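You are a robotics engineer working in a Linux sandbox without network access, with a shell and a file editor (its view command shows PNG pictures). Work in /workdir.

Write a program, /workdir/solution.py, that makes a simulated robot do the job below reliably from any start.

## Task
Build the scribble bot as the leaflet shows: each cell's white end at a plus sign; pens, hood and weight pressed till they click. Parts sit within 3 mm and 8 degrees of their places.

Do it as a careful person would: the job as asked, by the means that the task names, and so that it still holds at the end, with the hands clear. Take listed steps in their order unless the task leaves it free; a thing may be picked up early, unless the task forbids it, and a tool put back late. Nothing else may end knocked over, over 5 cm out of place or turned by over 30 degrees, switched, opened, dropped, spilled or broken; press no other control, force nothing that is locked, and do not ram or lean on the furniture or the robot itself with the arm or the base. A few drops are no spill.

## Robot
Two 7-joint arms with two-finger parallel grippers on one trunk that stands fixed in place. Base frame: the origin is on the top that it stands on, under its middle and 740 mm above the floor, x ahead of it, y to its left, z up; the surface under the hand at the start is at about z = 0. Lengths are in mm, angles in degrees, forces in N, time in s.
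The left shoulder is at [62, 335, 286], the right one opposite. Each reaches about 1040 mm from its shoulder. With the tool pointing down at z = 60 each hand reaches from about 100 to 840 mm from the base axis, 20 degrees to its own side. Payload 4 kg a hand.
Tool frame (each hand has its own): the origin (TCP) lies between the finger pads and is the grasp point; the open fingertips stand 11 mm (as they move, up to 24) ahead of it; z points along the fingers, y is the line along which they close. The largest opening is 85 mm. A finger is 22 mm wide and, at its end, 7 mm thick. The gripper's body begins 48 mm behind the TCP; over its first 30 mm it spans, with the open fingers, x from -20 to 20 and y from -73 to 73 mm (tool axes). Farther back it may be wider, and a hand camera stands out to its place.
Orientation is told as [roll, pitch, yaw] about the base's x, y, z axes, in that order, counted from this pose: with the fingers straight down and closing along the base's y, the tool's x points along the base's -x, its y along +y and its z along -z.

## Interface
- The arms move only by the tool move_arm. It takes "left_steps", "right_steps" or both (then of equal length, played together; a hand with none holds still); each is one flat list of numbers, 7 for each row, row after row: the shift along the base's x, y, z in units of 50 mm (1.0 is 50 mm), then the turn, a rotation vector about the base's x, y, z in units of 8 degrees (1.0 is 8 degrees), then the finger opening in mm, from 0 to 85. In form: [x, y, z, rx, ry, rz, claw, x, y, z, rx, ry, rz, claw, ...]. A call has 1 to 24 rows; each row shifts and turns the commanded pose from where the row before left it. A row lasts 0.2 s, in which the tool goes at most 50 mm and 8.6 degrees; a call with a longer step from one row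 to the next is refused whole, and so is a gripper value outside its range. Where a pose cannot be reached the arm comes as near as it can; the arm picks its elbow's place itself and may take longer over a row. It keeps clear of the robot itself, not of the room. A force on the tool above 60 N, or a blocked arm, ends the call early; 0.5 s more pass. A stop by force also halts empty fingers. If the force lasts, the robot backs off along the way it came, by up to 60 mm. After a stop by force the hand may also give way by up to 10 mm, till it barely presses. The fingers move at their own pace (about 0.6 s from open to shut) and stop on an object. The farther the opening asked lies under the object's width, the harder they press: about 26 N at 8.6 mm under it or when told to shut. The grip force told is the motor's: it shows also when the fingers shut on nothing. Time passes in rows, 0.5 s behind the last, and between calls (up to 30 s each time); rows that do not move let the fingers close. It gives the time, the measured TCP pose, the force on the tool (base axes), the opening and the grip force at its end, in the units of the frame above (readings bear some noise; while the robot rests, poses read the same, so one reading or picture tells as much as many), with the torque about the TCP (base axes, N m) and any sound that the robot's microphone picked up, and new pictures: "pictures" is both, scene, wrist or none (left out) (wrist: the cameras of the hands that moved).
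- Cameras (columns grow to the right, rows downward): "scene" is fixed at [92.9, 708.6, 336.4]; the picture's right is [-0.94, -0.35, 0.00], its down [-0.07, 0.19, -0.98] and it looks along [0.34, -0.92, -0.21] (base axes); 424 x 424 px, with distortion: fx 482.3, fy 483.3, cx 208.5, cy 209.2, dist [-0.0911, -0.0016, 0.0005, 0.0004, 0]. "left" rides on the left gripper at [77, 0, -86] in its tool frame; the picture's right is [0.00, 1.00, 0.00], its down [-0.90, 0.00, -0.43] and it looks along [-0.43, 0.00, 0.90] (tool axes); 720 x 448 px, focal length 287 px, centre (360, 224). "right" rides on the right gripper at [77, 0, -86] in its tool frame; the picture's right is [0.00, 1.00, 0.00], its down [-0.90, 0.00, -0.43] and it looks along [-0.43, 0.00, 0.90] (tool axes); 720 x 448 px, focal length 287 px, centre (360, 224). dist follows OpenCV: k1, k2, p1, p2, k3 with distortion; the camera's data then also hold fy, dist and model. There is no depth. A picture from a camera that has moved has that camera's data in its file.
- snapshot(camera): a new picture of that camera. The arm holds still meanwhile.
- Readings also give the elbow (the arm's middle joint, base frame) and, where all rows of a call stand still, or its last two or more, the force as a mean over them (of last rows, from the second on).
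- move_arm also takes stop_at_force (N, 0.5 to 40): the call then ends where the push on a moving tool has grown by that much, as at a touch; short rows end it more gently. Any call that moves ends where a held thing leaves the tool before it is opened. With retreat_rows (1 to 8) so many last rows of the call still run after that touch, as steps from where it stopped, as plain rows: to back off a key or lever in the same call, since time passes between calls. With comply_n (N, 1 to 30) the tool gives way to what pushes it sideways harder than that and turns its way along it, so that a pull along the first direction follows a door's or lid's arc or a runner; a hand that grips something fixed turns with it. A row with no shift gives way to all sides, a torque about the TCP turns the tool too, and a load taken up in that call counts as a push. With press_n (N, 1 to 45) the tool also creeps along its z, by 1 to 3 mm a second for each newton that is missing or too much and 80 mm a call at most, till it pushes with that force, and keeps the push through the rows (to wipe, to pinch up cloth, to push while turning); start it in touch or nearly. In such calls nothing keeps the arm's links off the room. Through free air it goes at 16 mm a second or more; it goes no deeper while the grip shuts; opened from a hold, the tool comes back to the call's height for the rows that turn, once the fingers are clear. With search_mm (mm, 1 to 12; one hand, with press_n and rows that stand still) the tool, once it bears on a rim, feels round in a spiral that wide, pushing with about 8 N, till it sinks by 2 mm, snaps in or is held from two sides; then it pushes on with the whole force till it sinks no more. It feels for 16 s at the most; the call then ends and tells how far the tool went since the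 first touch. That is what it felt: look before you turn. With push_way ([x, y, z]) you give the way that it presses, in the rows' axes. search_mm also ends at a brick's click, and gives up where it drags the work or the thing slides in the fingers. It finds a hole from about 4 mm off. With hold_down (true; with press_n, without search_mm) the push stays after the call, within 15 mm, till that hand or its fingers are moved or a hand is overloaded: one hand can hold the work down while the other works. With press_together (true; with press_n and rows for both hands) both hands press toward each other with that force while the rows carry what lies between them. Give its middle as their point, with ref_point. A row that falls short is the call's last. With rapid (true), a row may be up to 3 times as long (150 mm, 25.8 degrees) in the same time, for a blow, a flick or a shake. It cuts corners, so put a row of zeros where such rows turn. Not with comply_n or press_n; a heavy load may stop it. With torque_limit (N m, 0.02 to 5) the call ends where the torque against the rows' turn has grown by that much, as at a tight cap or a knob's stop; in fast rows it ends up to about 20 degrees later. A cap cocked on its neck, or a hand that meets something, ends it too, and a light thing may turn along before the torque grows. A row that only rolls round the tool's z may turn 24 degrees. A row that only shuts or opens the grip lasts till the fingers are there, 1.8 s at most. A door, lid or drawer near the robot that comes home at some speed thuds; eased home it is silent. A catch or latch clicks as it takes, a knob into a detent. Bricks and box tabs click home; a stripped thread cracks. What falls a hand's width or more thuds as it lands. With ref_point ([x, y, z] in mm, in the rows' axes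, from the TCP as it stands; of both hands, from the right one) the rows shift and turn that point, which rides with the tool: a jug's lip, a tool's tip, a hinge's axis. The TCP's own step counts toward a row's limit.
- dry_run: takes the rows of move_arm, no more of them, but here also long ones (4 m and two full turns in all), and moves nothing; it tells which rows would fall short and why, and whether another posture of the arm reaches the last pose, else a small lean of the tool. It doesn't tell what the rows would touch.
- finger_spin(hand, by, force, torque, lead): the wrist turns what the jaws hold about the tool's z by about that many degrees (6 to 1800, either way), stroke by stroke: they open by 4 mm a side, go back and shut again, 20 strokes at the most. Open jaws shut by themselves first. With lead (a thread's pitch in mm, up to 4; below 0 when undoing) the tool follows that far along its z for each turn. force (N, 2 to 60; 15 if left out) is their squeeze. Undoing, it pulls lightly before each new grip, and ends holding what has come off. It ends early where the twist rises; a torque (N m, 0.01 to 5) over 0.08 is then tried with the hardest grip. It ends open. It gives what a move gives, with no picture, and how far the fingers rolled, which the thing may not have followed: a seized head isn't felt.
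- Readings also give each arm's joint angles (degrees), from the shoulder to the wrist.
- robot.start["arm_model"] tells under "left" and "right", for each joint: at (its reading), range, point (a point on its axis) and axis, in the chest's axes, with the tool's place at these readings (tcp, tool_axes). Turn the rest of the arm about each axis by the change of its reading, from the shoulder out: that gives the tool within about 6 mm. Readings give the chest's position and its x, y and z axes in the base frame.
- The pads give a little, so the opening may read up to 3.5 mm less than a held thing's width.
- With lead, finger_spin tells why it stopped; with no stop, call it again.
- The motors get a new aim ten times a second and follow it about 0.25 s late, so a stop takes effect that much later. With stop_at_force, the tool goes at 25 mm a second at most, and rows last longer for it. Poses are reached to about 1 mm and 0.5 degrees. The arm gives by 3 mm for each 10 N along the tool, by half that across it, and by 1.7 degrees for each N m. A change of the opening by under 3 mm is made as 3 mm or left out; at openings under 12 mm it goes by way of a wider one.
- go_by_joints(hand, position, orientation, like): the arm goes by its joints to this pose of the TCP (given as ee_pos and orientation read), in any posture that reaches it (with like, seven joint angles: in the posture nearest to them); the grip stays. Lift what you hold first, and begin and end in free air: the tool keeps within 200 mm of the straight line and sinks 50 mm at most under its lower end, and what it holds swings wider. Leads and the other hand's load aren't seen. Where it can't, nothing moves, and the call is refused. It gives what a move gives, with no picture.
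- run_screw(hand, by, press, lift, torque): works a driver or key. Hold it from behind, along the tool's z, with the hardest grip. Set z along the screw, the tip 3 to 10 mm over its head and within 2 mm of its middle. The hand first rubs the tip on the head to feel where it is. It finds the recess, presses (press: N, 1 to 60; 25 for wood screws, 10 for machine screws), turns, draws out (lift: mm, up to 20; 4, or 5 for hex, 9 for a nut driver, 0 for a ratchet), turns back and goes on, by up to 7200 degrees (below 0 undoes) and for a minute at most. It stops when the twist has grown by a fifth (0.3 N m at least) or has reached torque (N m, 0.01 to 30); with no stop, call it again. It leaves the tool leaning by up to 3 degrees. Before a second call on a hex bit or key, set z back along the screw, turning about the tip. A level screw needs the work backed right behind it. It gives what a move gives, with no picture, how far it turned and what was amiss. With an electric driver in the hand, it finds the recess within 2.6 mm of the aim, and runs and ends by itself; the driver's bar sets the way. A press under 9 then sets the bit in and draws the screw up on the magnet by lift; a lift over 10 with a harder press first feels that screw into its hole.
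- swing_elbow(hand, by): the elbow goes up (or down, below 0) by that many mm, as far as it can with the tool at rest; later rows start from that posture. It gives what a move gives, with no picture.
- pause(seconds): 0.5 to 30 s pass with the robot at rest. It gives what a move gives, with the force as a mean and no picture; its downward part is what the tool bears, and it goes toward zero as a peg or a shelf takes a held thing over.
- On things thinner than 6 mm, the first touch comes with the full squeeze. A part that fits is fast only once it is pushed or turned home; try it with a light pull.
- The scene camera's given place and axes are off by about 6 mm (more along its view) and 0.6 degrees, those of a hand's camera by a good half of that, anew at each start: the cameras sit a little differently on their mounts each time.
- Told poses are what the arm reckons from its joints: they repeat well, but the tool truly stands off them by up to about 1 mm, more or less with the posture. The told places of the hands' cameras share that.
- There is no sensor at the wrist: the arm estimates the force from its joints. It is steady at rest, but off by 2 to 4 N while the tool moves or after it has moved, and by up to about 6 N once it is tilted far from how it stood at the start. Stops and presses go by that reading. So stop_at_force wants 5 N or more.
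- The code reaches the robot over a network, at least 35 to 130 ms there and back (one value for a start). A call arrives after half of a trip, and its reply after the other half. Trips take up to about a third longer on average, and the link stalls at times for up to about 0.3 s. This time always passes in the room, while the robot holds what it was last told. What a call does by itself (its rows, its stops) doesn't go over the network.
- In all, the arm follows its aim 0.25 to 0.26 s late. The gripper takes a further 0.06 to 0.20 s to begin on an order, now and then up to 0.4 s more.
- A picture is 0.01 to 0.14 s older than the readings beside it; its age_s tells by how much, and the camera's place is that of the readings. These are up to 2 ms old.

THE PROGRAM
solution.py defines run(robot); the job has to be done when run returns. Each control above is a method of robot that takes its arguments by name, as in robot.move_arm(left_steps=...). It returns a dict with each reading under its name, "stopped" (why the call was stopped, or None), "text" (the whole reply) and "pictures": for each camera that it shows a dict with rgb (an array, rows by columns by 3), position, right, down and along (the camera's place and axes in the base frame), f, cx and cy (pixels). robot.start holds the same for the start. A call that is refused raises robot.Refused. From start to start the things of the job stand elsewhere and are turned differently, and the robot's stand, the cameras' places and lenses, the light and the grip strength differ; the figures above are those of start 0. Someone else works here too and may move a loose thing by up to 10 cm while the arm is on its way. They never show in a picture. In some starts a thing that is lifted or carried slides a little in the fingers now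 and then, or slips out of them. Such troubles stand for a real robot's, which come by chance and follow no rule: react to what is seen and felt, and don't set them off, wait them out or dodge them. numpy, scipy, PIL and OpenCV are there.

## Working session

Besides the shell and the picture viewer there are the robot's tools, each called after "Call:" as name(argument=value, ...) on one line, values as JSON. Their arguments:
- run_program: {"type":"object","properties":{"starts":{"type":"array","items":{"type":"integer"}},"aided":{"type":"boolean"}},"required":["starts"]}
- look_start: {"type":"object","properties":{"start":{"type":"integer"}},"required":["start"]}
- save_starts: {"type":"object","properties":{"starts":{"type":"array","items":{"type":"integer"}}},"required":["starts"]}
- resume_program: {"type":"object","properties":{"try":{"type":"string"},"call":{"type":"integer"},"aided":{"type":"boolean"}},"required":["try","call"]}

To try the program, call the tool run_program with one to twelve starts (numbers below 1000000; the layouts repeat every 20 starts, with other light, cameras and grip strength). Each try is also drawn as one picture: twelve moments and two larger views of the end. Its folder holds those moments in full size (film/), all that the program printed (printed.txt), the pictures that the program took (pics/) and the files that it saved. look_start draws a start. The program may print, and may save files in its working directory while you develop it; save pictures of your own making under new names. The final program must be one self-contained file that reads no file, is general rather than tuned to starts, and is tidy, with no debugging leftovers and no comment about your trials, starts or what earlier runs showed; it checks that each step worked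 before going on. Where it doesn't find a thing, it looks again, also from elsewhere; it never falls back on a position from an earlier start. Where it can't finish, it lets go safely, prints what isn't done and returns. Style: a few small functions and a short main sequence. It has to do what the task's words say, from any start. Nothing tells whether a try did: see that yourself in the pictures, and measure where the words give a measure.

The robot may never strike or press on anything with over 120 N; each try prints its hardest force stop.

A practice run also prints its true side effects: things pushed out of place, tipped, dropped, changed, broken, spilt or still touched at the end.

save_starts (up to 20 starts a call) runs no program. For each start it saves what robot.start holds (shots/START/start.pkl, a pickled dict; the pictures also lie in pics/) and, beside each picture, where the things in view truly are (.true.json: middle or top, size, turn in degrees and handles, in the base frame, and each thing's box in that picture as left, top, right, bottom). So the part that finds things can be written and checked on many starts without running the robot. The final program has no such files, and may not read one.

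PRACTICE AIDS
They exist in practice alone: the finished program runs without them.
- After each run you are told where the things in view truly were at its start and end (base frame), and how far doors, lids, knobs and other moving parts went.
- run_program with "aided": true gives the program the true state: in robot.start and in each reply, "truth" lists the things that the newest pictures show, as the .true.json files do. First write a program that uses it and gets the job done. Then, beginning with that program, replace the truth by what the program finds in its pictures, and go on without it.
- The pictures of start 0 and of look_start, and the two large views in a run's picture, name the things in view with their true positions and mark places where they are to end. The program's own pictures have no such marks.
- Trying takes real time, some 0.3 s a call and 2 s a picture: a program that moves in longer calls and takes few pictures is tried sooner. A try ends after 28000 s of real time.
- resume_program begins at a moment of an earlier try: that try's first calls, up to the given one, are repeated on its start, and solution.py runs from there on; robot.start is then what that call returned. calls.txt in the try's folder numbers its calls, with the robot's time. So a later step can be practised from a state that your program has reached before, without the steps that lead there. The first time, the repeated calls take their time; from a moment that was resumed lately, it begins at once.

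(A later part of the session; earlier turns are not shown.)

Call:
run_program(starts=[400,401,402,403,404,405,406,407,5016,77011,123457,900015])

```text
start 400: the program ran to its end; ended at 1459 s after 858 calls; force stops 0; side effects: none; picture: runs/033_start400/film.png
truly, at the start (base frame, mm): round cell middle [300.0, 177.0, 19.0], turned 159.0 degrees; round cell middle [261.0, 22.0, 19.0], turned -129.0 degrees; shaker motor middle [405.0, -245.0, 41.0], turned -164.0 degrees; red felt pen middle [385.0, 215.0, 57.0], turned -90.0 degrees; blue felt pen middle [385.0, 160.0, 57.0], turned -90.0 degrees; green felt pen middle [385.0, 105.0, 57.0], turned -90.0 degrees; motor hood middle [380.0, -348.0, 29.0], turned 31.0 degrees; wobble weight middle [255.0, -282.0, 18.0], turned 150.0 degrees; bot deck middle [330.0, -57.0, 71.0], turned -90.0 degrees; blue project board middle [330.0, -50.0, 31.0], turned -90.0 degrees; bot leaflet middle [595.0, -71.0, 133.0], turned -90.0 degrees; blue club t-shirt middle [620.0, -462.0, 37.0], its own corners (two of the hem, then the upper outer ends) [[633.0, -529.0, 2.0], [602.0, -485.0, 2.0], [611.0, -352.0, 1.0], [684.0, -476.0, 5.0]], the middle of its top edge [627.0, -425.0, 56.0], 17% lying open
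truly, at the end (base frame, mm): round cell middle [346.0, -18.0, 69.0], turned 89.0 degrees; round cell middle [315.0, -18.0, 69.0], turned -91.0 degrees; red felt pen middle [282.0, -1.0, 59.0], turned -165.0 degrees; blue felt pen middle [378.0, -2.0, 59.0], turned -31.0 degrees; green felt pen middle [329.0, -112.0, 59.0], turned -176.0 degrees; motor hood middle [330.0, -72.0, 93.0], turned -45.0 degrees; wobble weight middle [330.0, -81.0, 118.0], turned -90.0 degrees; bot deck middle [330.0, -57.0, 71.0], turned -91.0 degrees; blue project board middle [330.0, -50.0, 31.0], turned -90.0 degrees; green club t-shirt middle [619.0, 360.0, 35.0], its own corners (two of the hem, then the upper outer ends) [[538.0, 365.0, 2.0], [614.0, 383.0, 1.0], [635.0, 262.0, 1.0], [558.0, 433.0, 3.0]], the middle of its top edge [710.0, 308.0, 2.0], 17% lying open; bot leaflet middle [595.0, -71.0, 133.0], turned -90.0 degrees
The cell slipped from the fingers.
The weight slipped from the fingers.
The weight slipped from the fingers.
The scribble bot is built.

start 401: the program ran to its end; ended at 1096 s after 649 calls; force stops 0; side effects: none; picture: runs/033_start401/film.png
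truly, at the start (base frame, mm): round cell middle [304.0, 255.0, 20.0], turned 168.0 degrees; round cell middle [263.0, 121.0, 19.0], turned 175.0 degrees; shaker motor middle [320.0, 151.0, 41.0], turned -25.0 degrees; red felt pen middle [385.0, 265.0, 57.0], turned -90.0 degrees; blue felt pen middle [385.0, 210.0, 57.0], turned -90.0 degrees; green felt pen middle [385.0, 155.0, 57.0], turned -90.0 degrees; motor hood middle [415.0, -298.0, 29.0], turned -144.0 degrees; wobble weight middle [216.0, -24.0, 18.0], turned -2.0 degrees; bot leaflet middle [595.0, -7.0, 133.0], turned -89.0 degrees; bot deck middle [330.0, -7.0, 71.0], turned -90.0 degrees; blue project board middle [330.0, 0.0, 31.0], turned -90.0 degrees
truly, at the end (base frame, mm): round cell middle [314.0, 32.0, 69.0], turned -91.0 degrees; round cell middle [347.0, 32.0, 69.0], turned 90.0 degrees; shaker motor middle [330.0, -22.0, 91.0], turned 15.0 degrees; red felt pen middle [282.0, 48.0, 59.0], turned -172.0 degrees; blue felt pen middle [378.0, 48.0, 59.0], turned 162.0 degrees; green felt pen middle [330.0, -62.0, 59.0], turned 165.0 degrees; motor hood middle [330.0, -22.0, 93.0], turned 95.0 degrees; wobble weight middle [330.0, -31.0, 118.0], turned -89.0 degrees; bot deck middle [330.0, -7.0, 71.0], turned -90.0 degrees; blue project board middle [330.0, 0.0, 31.0], turned -90.0 degrees; blue club t-shirt middle [620.0, -412.0, 37.0], its own corners (two of the hem, then the upper outer ends) [[632.0, -480.0, 2.0], [602.0, -435.0, 2.0], [610.0, -302.0, 1.0], [683.0, -426.0, 5.0]], the middle of its top edge [627.0, -375.0, 56.0], 17% lying open; bot leaflet middle [595.0, -7.0, 133.0], turned -89.0 degrees
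The scribble bot is built.

start 402: the program ran to its end; ended at 1206 s after 688 calls; force stops 0; side effects: none; picture: runs/033_start402/film.png
truly, at the start (base frame, mm): round cell middle [420.0, 232.0, 19.0], turned -75.0 degrees; round cell middle [231.0, 190.0, 19.0], turned 121.0 degrees; shaker motor middle [466.0, -119.0, 41.0], turned -151.0 degrees; red felt pen middle [385.0, 265.0, 57.0], turned -90.0 degrees; blue felt pen middle [385.0, 210.0, 57.0], turned -90.0 degrees; green felt pen middle [385.0, 155.0, 57.0], turned -90.0 degrees; motor hood middle [456.0, -267.0, 29.0], turned -68.0 degrees; bot deck middle [330.0, -7.0, 71.0], turned -90.0 degrees; bot leaflet middle [607.0, -4.0, 133.0], turned -93.0 degrees; blue project board middle [330.0, 0.0, 31.0], turned -90.0 degrees; green club t-shirt middle [619.0, 410.0, 35.0], its own corners (two of the hem, then the upper outer ends) [[538.0, 415.0, 2.0], [614.0, 433.0, 1.0], [635.0, 312.0, 1.0], [558.0, 483.0, 3.0]], the middle of its top edge [710.0, 358.0, 2.0], 17% lying open; blue club t-shirt middle [620.0, -412.0, 37.0], its own corners (two of the hem, then the upper outer ends) [[632.0, -479.0, 2.0], [602.0, -435.0, 2.0], [611.0, -302.0, 1.0], [684.0, -426.0, 5.0]], the middle of its top edge [627.0, -375.0, 56.0], 17% lying open
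truly, at the end (base frame, mm): round cell middle [313.0, 31.0, 69.0], turned -89.0 degrees; round cell middle [346.0, 32.0, 69.0], turned 91.0 degrees; shaker motor middle [331.0, -23.0, 91.0], turned -70.0 degrees; red felt pen middle [282.0, 47.0, 59.0], turned -180.0 degrees; blue felt pen middle [378.0, 48.0, 59.0], turned 120.0 degrees; green felt pen middle [331.0, -62.0, 59.0], turned -2.0 degrees; motor hood middle [330.0, -22.0, 93.0], turned -97.0 degrees; wobble weight middle [331.0, -32.0, 118.0], turned -90.0 degrees; bot deck middle [330.0, -7.0, 71.0], turned -89.0 degrees; blue project board middle [330.0, 0.0, 31.0], turned -90.0 degrees; blue club t-shirt middle [620.0, -412.0, 37.0], its own corners (two of the hem, then the upper outer ends) [[632.0, -479.0, 2.0], [602.0, -435.0, 2.0], [611.0, -302.0, 1.0], [684.0, -426.0, 5.0]], the middle of its top edge [627.0, -375.0, 56.0], 17% lying open; bot leaflet middle [607.0, -4.0, 133.0], turned -93.0 degrees
The scribble bot is built.

start 403: the program ran to its end; ended at 1293 s after 725 calls; force stops 0; side effects: none; picture: runs/033_start403/film.png
truly, at the start (base frame, mm): round cell middle [319.0, 324.0, 19.0], turned -116.0 degrees; round cell middle [257.0, 178.0, 19.0], turned -148.0 degrees; shaker motor middle [437.0, 59.0, 41.0], turned 121.0 degrees; red felt pen middle [385.0, 365.0, 57.0], turned -90.0 degrees; blue felt pen middle [385.0, 310.0, 57.0], turned -90.0 degrees; green felt pen middle [385.0, 255.0, 57.0], turned -90.0 degrees; motor hood middle [264.0, -4.0, 29.0], turned -169.0 degrees; wobble weight middle [292.0, -144.0, 18.0], turned 174.0 degrees; bot leaflet middle [602.0, 134.0, 133.0], turned -91.0 degrees; bot deck middle [330.0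, 93.0, 71.0], turned -90.0 degrees; blue project board middle [330.0, 100.0, 31.0], turned -90.0 degrees; green club t-shirt middle [619.0, 510.0, 35.0], its own corners (two of the hem, then the upper outer ends) [[538.0, 515.0, 2.0], [614.0, 533.0, 1.0], [635.0, 412.0, 1.0], [558.0, 583.0, 3.0]], the middle of its top edge [710.0, 458.0, 2.0], 17% lying open
truly, at the end (base frame, mm): round cell middle [347.0, 132.0, 69.0], turned 90.0 degrees; round cell middle [314.0, 132.0, 69.0], turned -90.0 degrees; shaker motor middle [331.0, 78.0, 91.0], turned -39.0 degrees; red felt pen middle [282.0, 148.0, 59.0], turned -74.0 degrees; blue felt pen middle [378.0, 148.0, 59.0], turned 121.0 degrees; green felt pen middle [330.0, 38.0, 59.0], turned 76.0 degrees; motor hood middle [330.0, 78.0, 93.0], turned 25.0 degrees; wobble weight middle [331.0, 69.0, 118.0], turned -90.0 degrees; bot deck middle [330.0, 93.0, 71.0], turned -90.0 degrees; blue project board middle [330.0, 100.0, 31.0], turned -90.0 degrees; blue club t-shirt middle [620.0, -312.0, 37.0], its own corners (two of the hem, then the upper outer ends) [[632.0, -379.0, 2.0], [602.0, -335.0, 2.0], [610.0, -202.0, 1.0], [683.0, -326.0, 5.0]], the middle of its top edge [627.0, -275.0, 56.0], 17% lying open; bot leaflet middle [602.0, 134.0, 133.0], turned -91.0 degrees
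The scribble bot is built.

start 404: the program ran to its end; ended at 1129 s after 644 calls; force stops 0; side effects: none; picture: runs/033_start404/film.png
truly, at the start (base frame, mm): round cell middle [275.0, 255.0, 19.0], turned -90.0 degrees; round cell middle [197.0, 237.0, 19.0], turned 118.0 degrees; shaker motor middle [349.0, -143.0, 41.0], turned -81.0 degrees; red felt pen middle [385.0, 265.0, 57.0], turned -90.0 degrees; blue felt pen middle [385.0, 210.0, 57.0], turned -90.0 degrees; green felt pen middle [385.0, 155.0, 57.0], turned -90.0 degrees; motor hood middle [291.0, -260.0, 29.0], turned 76.0 degrees; wobble weight middle [247.0, 27.0, 18.0], turned -94.0 degrees; bot deck middle [330.0, -7.0, 71.0], turned -90.0 degrees; bot leaflet middle [600.0, 0.0, 133.0], turned -90.0 degrees; blue project board middle [330.0, 0.0, 31.0], turned -90.0 degrees; green club t-shirt middle [619.0, 410.0, 35.0], its own corners (two of the hem, then the upper outer ends) [[538.0, 415.0, 2.0], [614.0, 433.0, 1.0], [635.0, 312.0, 1.0], [558.0, 483.0, 3.0]], the middle of its top edge [711.0, 358.0, 2.0], 17% lying open; blue club t-shirt middle [620.0, -412.0, 37.0], its own corners (two of the hem, then the upper outer ends) [[632.0, -480.0, 2.0], [602.0, -435.0, 2.0], [610.0, -302.0, 1.0], [683.0, -426.0, 5.0]], the middle of its top edge [627.0, -375.0, 56.0], 17% lying open
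truly, at the end (base frame, mm): round cell middle [315.0, 33.0, 69.0], turned -90.0 degrees; round cell middle [347.0, 32.0, 69.0], turned 90.0 degrees; red felt pen middle [282.0, 48.0, 59.0], turned -179.0 degrees; blue felt pen middle [378.0, 48.0, 59.0], turned 120.0 degrees; green felt pen middle [330.0, -62.0, 59.0], turned 14.0 degrees; motor hood middle [330.0, -22.0, 93.0], turned -142.0 degrees; wobble weight middle [330.0, -31.0, 118.0], turned -90.0 degrees; bot deck middle [330.0, -7.0, 71.0], turned -90.0 degrees; blue project board middle [330.0, 0.0, 31.0], turned -90.0 degrees; green club t-shirt middle [619.0, 410.0, 35.0], its own corners (two of the hem, then the upper outer ends) [[538.0, 415.0, 2.0], [614.0, 433.0, 1.0], [635.0, 312.0, 1.0], [558.0, 483.0, 3.0]], the middle of its top edge [711.0, 358.0, 2.0], 17% lying open; bot leaflet middle [600.0, 0.0, 133.0], turned -90.0 degrees
The scribble bot is built.

start 405: the program ran to its end; ended at 1262 s after 729 calls; force stops 0; side effects: none; picture: runs/033_start405/film.png
truly, at the start (base frame, mm): round cell middle [153.0, 282.0, 19.0], turned -74.0 degrees; round cell middle [151.0, 182.0, 19.0], turned 24.0 degrees; shaker motor middle [395.0, 84.0, 41.0], turned -68.0 degrees; red felt pen middle [335.0, 315.0, 57.0], turned -90.0 degrees; blue felt pen middle [335.0, 260.0, 57.0], turned -90.0 degrees; green felt pen middle [335.0, 205.0, 57.0], turned -90.0 degrees; motor hood middle [418.0, -214.0, 29.0], turned 45.0 degrees; wobble weight middle [224.0, -43.0, 18.0], turned 31.0 degrees; bot deck middle [280.0, 43.0, 71.0], turned -90.0 degrees; green club t-shirt middle [569.0, 460.0, 35.0], its own corners (two of the hem, then the upper outer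 ends) [[488.0, 465.0, 2.0], [564.0, 483.0, 1.0], [585.0, 362.0, 1.0], [508.0, 533.0, 3.0]], the middle of its top edge [660.0, 408.0, 2.0], 17% lying open; bot leaflet middle [557.0, 64.0, 133.0], turned -93.0 degrees; blue project board middle [280.0, 50.0, 31.0], turned -90.0 degrees
truly, at the end (base frame, mm): round cell middle [296.0, 83.0, 69.0], turned 89.0 degrees; round cell middle [264.0, 83.0, 69.0], turned -91.0 degrees; red felt pen middle [232.0, 99.0, 59.0], turned 171.0 degrees; blue felt pen middle [328.0, 98.0, 59.0], turned 88.0 degrees; green felt pen middle [279.0, -12.0, 59.0], turned 134.0 degrees; motor hood middle [279.0, 28.0, 93.0], turned -90.0 degrees; wobble weight middle [279.0, 19.0, 118.0], turned -90.0 degrees; bot deck middle [280.0, 43.0, 71.0], turned -91.0 degrees; blue club t-shirt middle [570.0, -362.0, 37.0], its own corners (two of the hem, then the upper outer ends) [[582.0, -429.0, 2.0], [552.0, -385.0, 2.0], [561.0, -252.0, 1.0], [633.0, -376.0, 5.0]], the middle of its top edge [577.0, -325.0, 56.0], 17% lying open; blue project board middle [280.0, 50.0, 31.0], turned -90.0 degrees; bot leaflet middle [557.0, 64.0, 133.0], turned -93.0 degrees
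The cell slipped from the fingers.
The motor slipped from the fingers.
The red pen slipped from the fingers.
The scribble bot is built.

start 406: the program ran to its end; ended at 1322 s after 757 calls; force stops 0; side effects: none; picture: runs/033_start406/film.png
truly, at the start (base frame, mm): round cell middle [225.0, 305.0, 19.0], turned -90.0 degrees; round cell middle [202.0, 231.0, 19.0], turned -79.0 degrees; shaker motor middle [281.0, 166.0, 41.0], turned -22.0 degrees; red felt pen middle [335.0, 315.0, 57.0], turned -90.0 degrees; blue felt pen middle [335.0, 260.0, 57.0], turned -90.0 degrees; green felt pen middle [335.0, 205.0, 57.0], turned -90.0 degrees; motor hood middle [200.0, 42.0, 29.0], turned -129.0 degrees; wobble weight middle [310.0, -183.0, 18.0], turned 131.0 degrees; bot deck middle [280.0, 43.0, 71.0], turned -90.0 degrees; blue project board middle [280.0, 50.0, 31.0], turned -90.0 degrees; bot leaflet middle [562.0, 133.0, 133.0], turned -90.0 degrees; green club t-shirt middle [569.0, 460.0, 35.0], its own corners (two of the hem, then the upper outer ends) [[488.0, 465.0, 2.0], [564.0, 483.0, 1.0], [585.0, 362.0, 1.0], [508.0, 533.0, 3.0]], the middle of its top edge [660.0, 408.0, 2.0], 17% lying open
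truly, at the end (base frame, mm): round cell middle [264.0, 81.0, 69.0], turned -90.0 degrees; round cell middle [297.0, 82.0, 69.0], turned 91.0 degrees; shaker motor middle [280.0, 28.0, 91.0], turned 119.0 degrees; red felt pen middle [232.0, 98.0, 59.0], turned 166.0 degrees; blue felt pen middle [328.0, 98.0, 59.0], turned 133.0 degrees; green felt pen middle [280.0, -12.0, 59.0], turned -179.0 degrees; motor hood middle [280.0, 28.0, 93.0], turned 88.0 degrees; wobble weight middle [280.0, 19.0, 118.0], turned -90.0 degrees; bot deck middle [280.0, 43.0, 71.0], turned -90.0 degrees; green club t-shirt middle [569.0, 460.0, 35.0], its own corners (two of the hem, then the upper outer ends) [[488.0, 465.0, 2.0], [564.0, 483.0, 1.0], [585.0, 362.0, 1.0], [508.0, 533.0, 3.0]], the middle of its top edge [660.0, 408.0, 2.0], 17% lying open; blue project board middle [280.0, 50.0, 31.0], turned -90.0 degrees; bot leaflet middle [562.0, 133.0, 133.0], turned -90.0 degrees
The cell slipped from the fingers.
The scribble bot is built.

start 407: the program ran to its end; ended at 1343 s after 749 calls; force stops 0; side effects: none; picture: runs/033_start407/film.png
truly, at the start (base frame, mm): round cell middle [240.0, 317.0, 19.0], turned 131.0 degrees; round cell middle [212.0, 240.0, 19.0], turned -162.0 degrees; shaker motor middle [464.0, -144.0, 41.0], turned 37.0 degrees; red felt pen middle [385.0, 315.0, 57.0], turned -90.0 degrees; blue felt pen middle [385.0, 260.0, 57.0], turned -90.0 degrees; green felt pen middle [385.0, 205.0, 57.0], turned -90.0 degrees; motor hood middle [145.0, -145.0, 20.0], turned -90.0 degrees; wobble weight middle [270.0, -239.0, 18.0], turned -117.0 degrees; bot deck middle [330.0, 43.0, 71.0], turned -90.0 degrees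; blue project board middle [330.0, 50.0, 31.0], turned -90.0 degrees; bot leaflet middle [607.0, 30.0, 133.0], turned -90.0 degrees
truly, at the end (base frame, mm): round cell middle [314.0, 82.0, 69.0], turned -90.0 degrees; round cell middle [346.0, 82.0, 69.0], turned 90.0 degrees; shaker motor middle [331.0, 28.0, 91.0], turned 33.0 degrees; red felt pen middle [282.0, 98.0, 59.0], turned -12.0 degrees; blue felt pen middle [378.0, 99.0, 59.0], turned -59.0 degrees; green felt pen middle [331.0, -12.0, 59.0], turned 6.0 degrees; motor hood middle [330.0, 28.0, 93.0], turned 39.0 degrees; wobble weight middle [331.0, 19.0, 118.0], turned -89.0 degrees; bot deck middle [330.0, 43.0, 71.0], turned -90.0 degrees; blue project board middle [330.0, 50.0, 31.0], turned -90.0 degrees; green club t-shirt middle [619.0, 460.0, 35.0], its own corners (two of the hem, then the upper outer ends) [[538.0, 465.0, 2.0], [614.0, 483.0, 1.0], [635.0, 362.0, 1.0], [558.0, 533.0, 3.0]], the middle of its top edge [710.0, 408.0, 2.0], 17% lying open; bot leaflet middle [607.0, 30.0, 133.0], turned -90.0 degrees
The scribble bot is built.

start 5016: the program ran to its end; ended at 1504 s after 851 calls; force stops 0; side effects: none; picture: runs/033_start5016/film.png
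truly, at the start (base frame, mm): round cell middle [225.0, 305.0, 19.0], turned -90.0 degrees; round cell middle [162.0, 289.0, 19.0], turned -125.0 degrees; shaker motor middle [269.0, 162.0, 41.0], turned 77.0 degrees; red felt pen middle [335.0, 315.0, 57.0], turned -90.0 degrees; blue felt pen middle [335.0, 260.0, 57.0], turned -90.0 degrees; green felt pen middle [335.0, 205.0, 57.0], turned -90.0 degrees; motor hood middle [364.0, -286.0, 23.0], turned -53.0 degrees; wobble weight middle [195.0, 28.0, 18.0], turned 120.0 degrees; bot deck middle [280.0, 43.0, 71.0], turned -90.0 degrees; green club t-shirt middle [569.0, 460.0, 35.0], its own corners (two of the hem, then the upper outer ends) [[488.0, 465.0, 2.0], [564.0, 483.0, 1.0], [585.0, 362.0, 1.0], [508.0, 533.0, 3.0]], the middle of its top edge [661.0, 408.0, 2.0], 17% lying open; bot leaflet middle [555.0, 83.0, 133.0], turned -93.0 degrees; blue project board middle [280.0, 50.0, 31.0], turned -90.0 degrees
truly, at the end (base frame, mm): round cell middle [265.0, 82.0, 69.0], turned -90.0 degrees; round cell middle [296.0, 82.0, 69.0], turned 90.0 degrees; shaker motor middle [280.0, 27.0, 91.0], turned -136.0 degrees; red felt pen middle [232.0, 98.0, 59.0], turned -79.0 degrees; blue felt pen middle [328.0, 98.0, 59.0], turned -136.0 degrees; green felt pen middle [280.0, -12.0, 59.0], turned 101.0 degrees; motor hood middle [280.0, 28.0, 93.0], turned -159.0 degrees; wobble weight middle [280.0, 18.0, 118.0], turned -90.0 degrees; bot deck middle [280.0, 43.0, 71.0], turned -90.0 degrees; blue club t-shirt middle [570.0, -362.0, 37.0], its own corners (two of the hem, then the upper outer ends) [[582.0, -430.0, 2.0], [552.0, -385.0, 2.0], [560.0, -252.0, 1.0], [633.0, -376.0, 5.0]], the middle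 of its top edge [577.0, -325.0, 56.0], 17% lying open; blue project board middle [280.0, 50.0, 31.0], turned -90.0 degrees; bot leaflet middle [555.0, 83.0, 133.0], turned -93.0 degrees
The cell slipped from the fingers.
The cell slipped from the fingers.
The hood slipped from the fingers.
The scribble bot is built.

start 77011: the program ran to its end; ended at 1148 s after 675 calls; force stops 0; side effects: none; picture: runs/033_start77011/film.png
truly, at the start (base frame, mm): round cell middle [229.0, 169.0, 19.0], turned 39.0 degrees; round cell middle [202.0, 68.0, 19.0], turned 58.0 degrees; shaker motor middle [511.0, -176.0, 14.0], turned 101.0 degrees; red felt pen middle [385.0, 265.0, 57.0], turned -90.0 degrees; blue felt pen middle [385.0, 210.0, 57.0], turned -90.0 degrees; green felt pen middle [385.0, 155.0, 57.0], turned -90.0 degrees; motor hood middle [213.0, -31.0, 29.0], turned 134.0 degrees; wobble weight middle [457.0, -253.0, 18.0], turned -32.0 degrees; bot deck middle [330.0, -7.0, 71.0], turned -90.0 degrees; bot leaflet middle [607.0, 61.0, 133.0], turned -87.0 degrees; blue project board middle [330.0, 0.0, 31.0], turned -90.0 degrees; green club t-shirt middle [619.0, 410.0, 35.0], its own corners (two of the hem, then the upper outer ends) [[538.0, 415.0, 2.0], [614.0, 433.0, 1.0], [635.0, 312.0, 1.0], [558.0, 483.0, 3.0]], the middle of its top edge [710.0, 358.0, 2.0], 17% lying open; blue club t-shirt middle [620.0, -412.0, 37.0], its own corners (two of the hem, then the upper outer ends) [[632.0, -479.0, 2.0], [602.0, -435.0, 2.0], [611.0, -302.0, 1.0], [684.0, -426.0, 5.0]], the middle of its top edge [627.0, -375.0, 56.0], 17% lying open
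truly, at the end (base frame, mm): round cell middle [315.0, 32.0, 69.0], turned -90.0 degrees; round cell middle [347.0, 32.0, 69.0], turned 90.0 degrees; shaker motor middle [331.0, -22.0, 91.0], turned 42.0 degrees; red felt pen middle [282.0, 48.0, 59.0], turned 34.0 degrees; blue felt pen middle [378.0, 48.0, 59.0], turned 30.0 degrees; green felt pen middle [330.0, -62.0, 59.0], turned 15.0 degrees; motor hood middle [330.0, -22.0, 93.0], turned -62.0 degrees; wobble weight middle [331.0, -31.0, 118.0], turned -89.0 degrees; bot deck middle [330.0, -7.0, 71.0], turned -90.0 degrees; blue project board middle [330.0, 0.0, 31.0], turned -90.0 degrees; green club t-shirt middle [619.0, 410.0, 35.0], its own corners (two of the hem, then the upper outer ends) [[538.0, 415.0, 2.0], [614.0, 433.0, 1.0], [635.0, 312.0, 1.0], [558.0, 483.0, 3.0]], the middle of its top edge [710.0, 358.0, 2.0], 17% lying open; bot leaflet middle [607.0, 61.0, 133.0], turned -87.0 degrees
The scribble bot is built.

start 123457: the program ran to its end; ended at 1521 s after 870 calls; force stops 0; side effects: none; picture: runs/033_start123457/film.png
truly, at the start (base frame, mm): round cell middle [196.0, 214.0, 19.0], turned 111.0 degrees; round cell middle [187.0, 131.0, 19.0], turned 178.0 degrees; shaker motor middle [382.0, 53.0, 41.0], turned 42.0 degrees; red felt pen middle [335.0, 215.0, 57.0], turned -90.0 degrees; blue felt pen middle [335.0, 160.0, 57.0], turned -90.0 degrees; green felt pen middle [335.0, 105.0, 57.0], turned -90.0 degrees; motor hood middle [185.0, -222.0, 29.0], turned 18.0 degrees; wobble weight middle [446.0, -297.0, 7.0], turned 93.0 degrees; bot leaflet middle [550.0, -50.0, 133.0], turned -90.0 degrees; bot deck middle [280.0, -57.0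, 71.0], turned -90.0 degrees; blue project board middle [280.0, -50.0, 31.0], turned -90.0 degrees; green club t-shirt middle [569.0, 360.0, 35.0], its own corners (two of the hem, then the upper outer ends) [[488.0, 365.0, 2.0], [564.0, 383.0, 1.0], [585.0, 262.0, 1.0], [508.0, 433.0, 3.0]], the middle of its top edge [660.0, 308.0, 2.0], 17% lying open
truly, at the end (base frame, mm): round cell middle [264.0, -18.0, 69.0], turned -91.0 degrees; round cell middle [296.0, -18.0, 69.0], turned 89.0 degrees; shaker motor middle [280.0, -72.0, 91.0], turned -122.0 degrees; red felt pen middle [232.0, -2.0, 59.0], turned -30.0 degrees; blue felt pen middle [328.0, -3.0, 59.0], turned 120.0 degrees; green felt pen middle [279.0, -112.0, 59.0], turned 104.0 degrees; motor hood middle [280.0, -72.0, 93.0], turned 162.0 degrees; wobble weight middle [536.0, -289.0, 7.0], turned 79.0 degrees; green club t-shirt middle [569.0, 360.0, 35.0], its own corners (two of the hem, then the upper outer ends) [[488.0, 365.0, 2.0], [564.0, 383.0, 1.0], [585.0, 262.0, 1.0], [508.0, 433.0, 3.0]], the middle of its top edge [660.0, 308.0, 2.0], 17% lying open; blue club t-shirt middle [570.0, -462.0, 37.0], its own corners (two of the hem, then the upper outer ends) [[583.0, -529.0, 2.0], [552.0, -485.0, 2.0], [561.0, -352.0, 1.0], [634.0, -476.0, 5.0]], the middle of its top edge [577.0, -425.0, 56.0], 17% lying open; bot leaflet middle [550.0, -50.0, 133.0], turned -90.0 degrees
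The cell slipped from the fingers.
Stopped: the weight is not to be found.
Not done: weight

start 900015: the program ran to its end; ended at 1292 s after 744 calls; force stops 0; side effects: none; picture: runs/033_start900015/film.png
truly, at the start (base frame, mm): round cell middle [92.0, 41.0, 7.0], turned -57.0 degrees; round cell middle [199.0, 4.0, 19.0], turned 57.0 degrees; shaker motor middle [309.0, -251.0, 41.0], turned 62.0 degrees; red felt pen middle [385.0, 165.0, 57.0], turned -90.0 degrees; blue felt pen middle [385.0, 110.0, 57.0], turned -90.0 degrees; green felt pen middle [385.0, 55.0, 57.0], turned -90.0 degrees; motor hood middle [441.0, -368.0, 29.0], turned 132.0 degrees; wobble weight middle [267.0, -356.0, 18.0], turned 55.0 degrees; bot deck middle [330.0, -107.0, 71.0], turned -90.0 degrees; bot leaflet middle [594.0, -49.0, 133.0], turned -90.0 degrees; blue club t-shirt middle [620.0, -512.0, 37.0], its own corners (two of the hem, then the upper outer ends) [[633.0, -579.0, 2.0], [602.0, -535.0, 2.0], [611.0, -402.0, 1.0], [684.0, -526.0, 5.0]], the middle of its top edge [627.0, -475.0, 56.0], 17% lying open; blue project board middle [330.0, -100.0, 31.0], turned -90.0 degrees
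truly, at the end (base frame, mm): round cell middle [314.0, -69.0, 69.0], turned -90.0 degrees; round cell middle [347.0, -68.0, 69.0], turned 90.0 degrees; shaker motor middle [330.0, -122.0, 91.0], turned 12.0 degrees; red felt pen middle [282.0, -52.0, 59.0], turned -179.0 degrees; blue felt pen middle [378.0, -52.0, 59.0], turned -29.0 degrees; green felt pen middle [330.0, -162.0, 59.0], turned -124.0 degrees; motor hood middle [330.0, -122.0, 93.0], turned -3.0 degrees; wobble weight middle [330.0, -131.0, 118.0], turned -90.0 degrees; bot deck middle [330.0, -107.0, 71.0], turned -90.0 degrees; blue project board middle [330.0, -100.0, 31.0], turned -90.0 degrees; green club t-shirt middle [619.0, 310.0, 35.0], its own corners (two of the hem, then the upper outer ends) [[538.0, 315.0, 2.0], [614.0, 333.0, 1.0], [635.0, 212.0, 1.0], [558.0, 383.0, 3.0]], the middle of its top edge [711.0, 258.0, 2.0], 17% lying open; bot leaflet middle [594.0, -49.0, 133.0], turned -90.0 degrees
The scribble bot is built.
```

```bash
cd /workdir && cmp solution.py solution_032.py && echo same && ls runs/033_start123457 runs/033_start123457/pics | head -80 && cat runs/033_start123457/printed.txt && cat src/f_bench.py
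```

```text
same
runs/033_start123457:
calls.txt
film
film.png
pics
printed.txt
solution.py

runs/033_start123457/pics:
000_left.json
000_left.png
000_right.json
000_right.png
000_scene.json
000_scene.png
013_left.json
013_left.png
020_left.json
020_left.png
027_left.json
027_left.png
034_left.json
034_left.png
044_right.json
044_right.png
051_right.json
051_right.png
058_right.json
058_right.png
065_right.json
065_right.png
072_right.json
072_right.png
078_right.json
078_right.png
084_right.json
084_right.png
089_right.json
089_right.png
095_right.json
095_right.png
100_right.json
100_right.png
110_left.json
110_left.png
115_left.json
115_left.png
121_left.json
121_left.png
128_left.json
128_left.png
134_left.json
134_left.png
146_right.json
146_right.png
162_left.json
162_left.png
169_left.json
169_left.png
175_left.json
175_left.png
187_right.json
187_right.png
197_right.json
197_right.png
201_right.json
201_right.png
212_right.json
212_right.png
218_right.json
218_right.png
227_left.json
227_left.png
234_left.json
234_left.png
240_left.json
240_left.png
251_right.json
251_right.png
264_right.json
The cell slipped from the fingers.
Stopped: the weight is not to be found.
Not done: weight
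# ---------------------------------------------------------------- the bench

class Relief:
    """The heights of the things on the table, widened by each of four margins."""

    ORIGIN, MARGINS = np.array([150, 750]), (1, 3, 5, 8)

    def __init__(self, blocks):
        self.plain = np.zeros((1500, 1000), np.float32)
        for block in sorted(blocks, key=lambda block: block[:, 2].max()):
            corners = cv2.convexHull(np.round(block[:, :2] + self.ORIGIN).astype(np.int32))
            cv2.fillConvexPoly(self.plain, corners, block[:, 2].max())
        kernels = (cv2.getStructuringElement(cv2.MORPH_ELLIPSE, (2 * margin + 1,) * 2) for margin in self.MARGINS)
        self.widened = np.dstack([cv2.dilate(self.plain, kernel) for kernel in kernels])

    def heights(self, points):
        return sample(self.plain, np.round(points[..., :2] + self.ORIGIN))

    def gaps(self, points):
        """For each margin, how far the points stay over the things."""
        return (points[:, 2:] - sample(self.widened, points[:, :2] + self.ORIGIN)).min(0)

    def cleared(self, tool, body, most):
        """A tool pose, raised clear of the things by so much at most, with a cost for how tight it is."""
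        lifts = np.maximum(0, 1.2 - self.gaps(tool(body)))
        costs = np.where(lifts <= most, [45, 15, 5, 0] + 4 * lifts, np.inf)
        return costs.min(), tool.moved(UP * lifts[costs.argmin()])

    def room(self, points):
        """How far the bare board reaches round each point."""
        distances = cv2.distanceTransform(np.uint8(abs(self.plain - GROUNDS[1]) < 0.5), cv2.DIST_L2, 5)
        return sample(distances, points[..., :2] + self.ORIGIN)


class Bench:
    """The hands, and where the deck, the board, the leaflet and the parts are."""

    def __init__(self, robot):
        self.sounds = []
        self.hands = [Hand(robot, side, self.sounds) for side in ('left', 'right')]
        self.busy = self.deck = self.board = self.leaflet = None
        self.parts = kit((1, -1))

    def relief(self, without=None):
        fixed = ((self.deck, DECK_BLOCKS), (self.board, BOARD_BLOCKS), (self.leaflet, LEAFLET_BLOCKS))
        loose = [part.pose(hull(drum)) for part in self.parts if part.pose and part is not without
                 for drum in part.shape.drums]
        return Relief(ROBOT_BLOCKS + loose + [pose(block) for pose, blocks in fixed for block in blocks])

    def assembly(self):
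        """The deck and what stands fast on it, as one shape."""
        fast = [(drum, *part.seat.p) for part in self.parts if part.seated and part.round and part.seat.axis[2] > 0.5
                for drum in part.shape.drums]
        return Shape(DECK.drums + [Drum(drum.radius, z + drum.low, z + drum.high, None, x, y)
                                   for drum, x, y, z in fast if z + drum.low > 74])

    def screens(self, without=None):
        return [(part.shape, part.pose) for part in self.parts if part.seated and part is not without]

    def at_seat(self, part):
        """Tells whether a part was last known to be over its seat."""
        return np.linalg.norm((part.pose.p - self.deck(part.seat.p))[:2]) < 12

    def catches(self):
        """How many catches were heard to take during this step, less those heard to pop."""
        return len(self.sounds) - 2 * self.sounds.count('pop')

    def bring(self, hand, pose):
        """Takes a hand to above a pose, with the other out of its way."""
        if self.busy not in (None, hand):
            self.busy.park()
        self.busy = hand
        return hand.travel(pose)

    def effort(self, hand, point):
        return np.linalg.norm(point - hand.shoulder) / 10 + 10 * (hand is not self.busy)

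    def look_at(self, point, directions, heights=(100, 160), subject=None):
        """Pictures of a point, as nearly along each direction as a hand can get."""
        relief, body, views = self.relief(subject), gripper(85), []
        top = np.r_[point[:2], max(point[2], relief.heights(point) + 4)]
        for direction in directions:
            options = [(cost + self.effort(hand, point) + (height - heights[0]) / 4, hand, pose)
                       for hand, height in product(self.hands, heights)
                       for cost, pose in stations(hand, point, direction, height)]
            fit_ones = ((hand, pose) for _, hand, pose in sorted(options, key=lambda option: option[0])
                        if relief.gaps(pose(body))[-1] > 25 and hand.reaches(pose)
                        and (not subject or relief.gaps(np.linspace(top, pose(hand.mount.p), 30)[3:])[1] > 0))
            for hand, pose in islice(fit_ones, 4):
                if self.bring(hand, pose) and hand.move(pose, opening=85):
                    views.append(hand.look())
                    break
        return views


def around(count, start=0, slant=0.55):
    """Downward directions from so many sides."""
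    return [turn(UP * (start + 360 * k / count)) @ [slant, 0, -1] for k in range(count)]


# ---------------------------------------------------------------- finding things

# Matches: beyond doubt, enough to go by, worth a closer look, enough where a thing should be, and better than chance.
SURE, FOUND, LIKELY, CONFIRMED, GLIMPSED = 0.75, 0.6, 0.5, 0.45, 0.15


def table_grid(frame, xs, ys, z):
    return frame(np.stack(np.meshgrid(np.arange(*xs, 4), np.arange(*ys, 4), [z]), -1)[:, :, 0])


def deck_in(view):
    """The deck's pose if a picture shows it: a yellow patch amid the board's blue."""
    points = table_grid(level(0, 0), (150, 600), (-450, 450), 62)
    strength = blurred(ground_map('yellow', [view], points), 5) * blurred(ground_map('board', [view], points), 20)
    for place in peaks(3 * strength, points, 2):
        poses = [level(*place[:2], yaw=yaw) for yaw in range(-24, 25, 4)]
        pose = fit(DECK, search(DECK, poses, [view], grid(32, 2))[0], [view], (5, 5, 6, 0.1, 0.1, 3))
        if match(DECK, pose, [view])[0] > 0.55:
            return pose.at_height(0)


def find_deck(bench, start):
    """Looks for the deck in the first pictures, then from high over the table."""
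    def views():
        yield from [View(hand, start['pictures'][hand.side]) for hand in bench.hands]
        for hand in bench.hands:
            hand.park()
        for y, hand in product((0, 150, 300), bench.hands):
            if bench.bring(hand, pointing_down([380, hand.sign * y, 380], 90 * hand.sign, 20)):
                yield hand.look()

    bench.deck = bench.board = next(filter(None, map(deck_in, views())), None)
    if not bench.deck:
        raise Trouble('the deck is not to be seen')
    bench.leaflet = bench.board @ level(170, 0)
    for hand in bench.hands[::-1]:
        hand.park()
    bench.busy = None


def calibrate(bench, hand):
    """Turns a hand over the deck to learn how its camera sits and sees colours. Gives the pictures."""
    views, deck = [], bench.deck
    for wrist, height in ((45, 150), (135, 235), (225, 150), (315, 235)):
        pose = pointing_down(deck.p + UP * height, heading(deck.p - hand.shoulder) + hand.sign * wrist)
        if not (hand.reaches(pose) and bench.bring(hand, pose) and hand.move(pose, opening=85)):
            raise Trouble(f'the {hand.side} hand does not get over the deck')
        views.append(hand.look())
    guesses = [deck.spun(yaw).at_height(z) for yaw in (-2, 0, 2) for z in range(-24, 25, 3)]
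    starts = [search(DECK, guesses, [view], grid(28, 1.2))[0] for view in views]
    edges = [view.edges(DECK, fit(DECK, pose, [view], (5, 5, 5, 0.2, 0.2, 3)), 1.5)
             for view, pose in zip(views, starts)]
    spread = (12, 12, 0.1, 0.4, 0.4, 3)
    deck = fit(DECK, solve(edges, deck, deck, spread, hand), views, spread, (2, 1.5), hand)
    if min(match(DECK, deck, [view])[0] for view in views) < 0.45:
        raise Trouble(f'the {hand.side} camera could not be calibrated')
    bench.deck = level(*deck.p[:2], yaw=heading(deck.R[:, 0]))
    points = bench.deck(grid(145, 5) + UP * GROUNDS[1])
    tones = np.vstack([sample(view.tones, view.project(points[view.shows(points)])) for view in views])
    hand.board_tone = np.median(tones[tones[:, 0] < tones[:, 1]], 0)
    return views


def plus_ends(bench, views):
    """For each bay, which way along the deck's y its red plus sign lies."""
    def redness(x, end):
        points = bench.deck(grid(2, 1) + [x, BAY_Y + 18 * end, GROUNDS[2]])
        return np.mean([sample(view.tones, view.project(points))[:, 0] for view in views])

    return [1 if redness(x, 1) > redness(x, -1) else -1 for x in BAYS]


def survey(bench, attempt=0):
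    """Pictures of the whole work area; each attempt takes them from another side."""
    places = [(x * side, y) for y, side in zip((-310, -105, 105, 310), (1, -1, 1, -1)) for x in (90, -110)]
    direction = around(1, 130 * attempt, 0.4 * bool(attempt))
    return [view for x, y in places for view in bench.look_at(bench.board([x, y, 12]), direction, (270,))]


def find_furniture(bench, views):
    bench.board = fit(BOARD, bench.deck, views, (2, 2, 0.01, 0.01, 0.01, 1), (6, 3, 2))
    shifts = np.array(list(product(range(-15, 16, 3), range(-120, 121, 3), [0])), float) @ bench.board.R.T
    poses = [bench.board @ level(178, 0, yaw=yaw) for yaw in range(-5, 6)]
    bench.leaflet = fit(LEAFLET, search(LEAFLET, poses, views, shifts)[0], views, (3, 3, 0.01, 0.01, 0.01, 1))


def spot(bench, part, views, guesses):
    """Where the pictures show a part: (match, pose) pairs, without the place of its twin."""
    patch, relief = part.shape.drums[0], bench.relief(part)
    layers = np.array([table_grid(bench.board, (-300, 240), (-460, 460), z) for z in (10, 30, 52, 75, 95, 118)])
    ground = relief.heights(layers[0])
    props = cv2.dilate(ground * (ground < 125), np.ones((15, 15)))
    borne = (layers[..., 2] > ground - 4) & (layers[..., 2] < props + 55)
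    colour = ground_map(patch.colour, views, layers, bench.leaflet) * borne
    strength = np.array([blurred(layer, patch.radius / 7) - blurred(layer, patch.radius / 2 + 2) for layer in colour])
    others = [other.pose.p for other in bench.parts if other.pose and other is not part]
    for place in peaks(strength, layers, 4):
        score, pose = recognise(part, place, relief, views, guesses)
        if pose and all(np.linalg.norm(pose.p - other) > 10 for other in others):
            if pose(middle(patch))[2] > relief.heights(pose(middle(patch))) - 6:
                yield score, pose


def update(bench, part, views, least):
    """Sets a part's pose from some pictures. Tells whether they show it. Where it is expected, less will do."""
    found = list(spot(bench, part, views, resting))
    if not any(score > SURE for score, _ in found):
        found += [(score - 0.1, pose) for score, pose in spot(bench, part, views, askew)]
    if part.pose:
        found = [(score + 0.1 * (np.linalg.norm(pose.p - part.pose.p) < 15), pose) for score, pose in found]
    score, pose = max(found, key=itemgetter(0), default=(0, None))
    part.pose = pose if score > least else None
    return score > least


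def locate(bench, part, attempt):
    """Measures a part from close by. If it isn't where it was, the table is searched for it."""
    for again in range(attempt, attempt + 7):
        if part.pose:
            place = part.pose.p
            views = bench.look_at(place, around(3, 40 * again), subject=part)
            if update(bench, part, views, FOUND) and np.linalg.norm(part.pose.p - place) < 30:
                return
        else:
            update(bench, part, survey(bench, again), LIKELY)
    raise Trouble(f'the {part.name} is not to be found')
```

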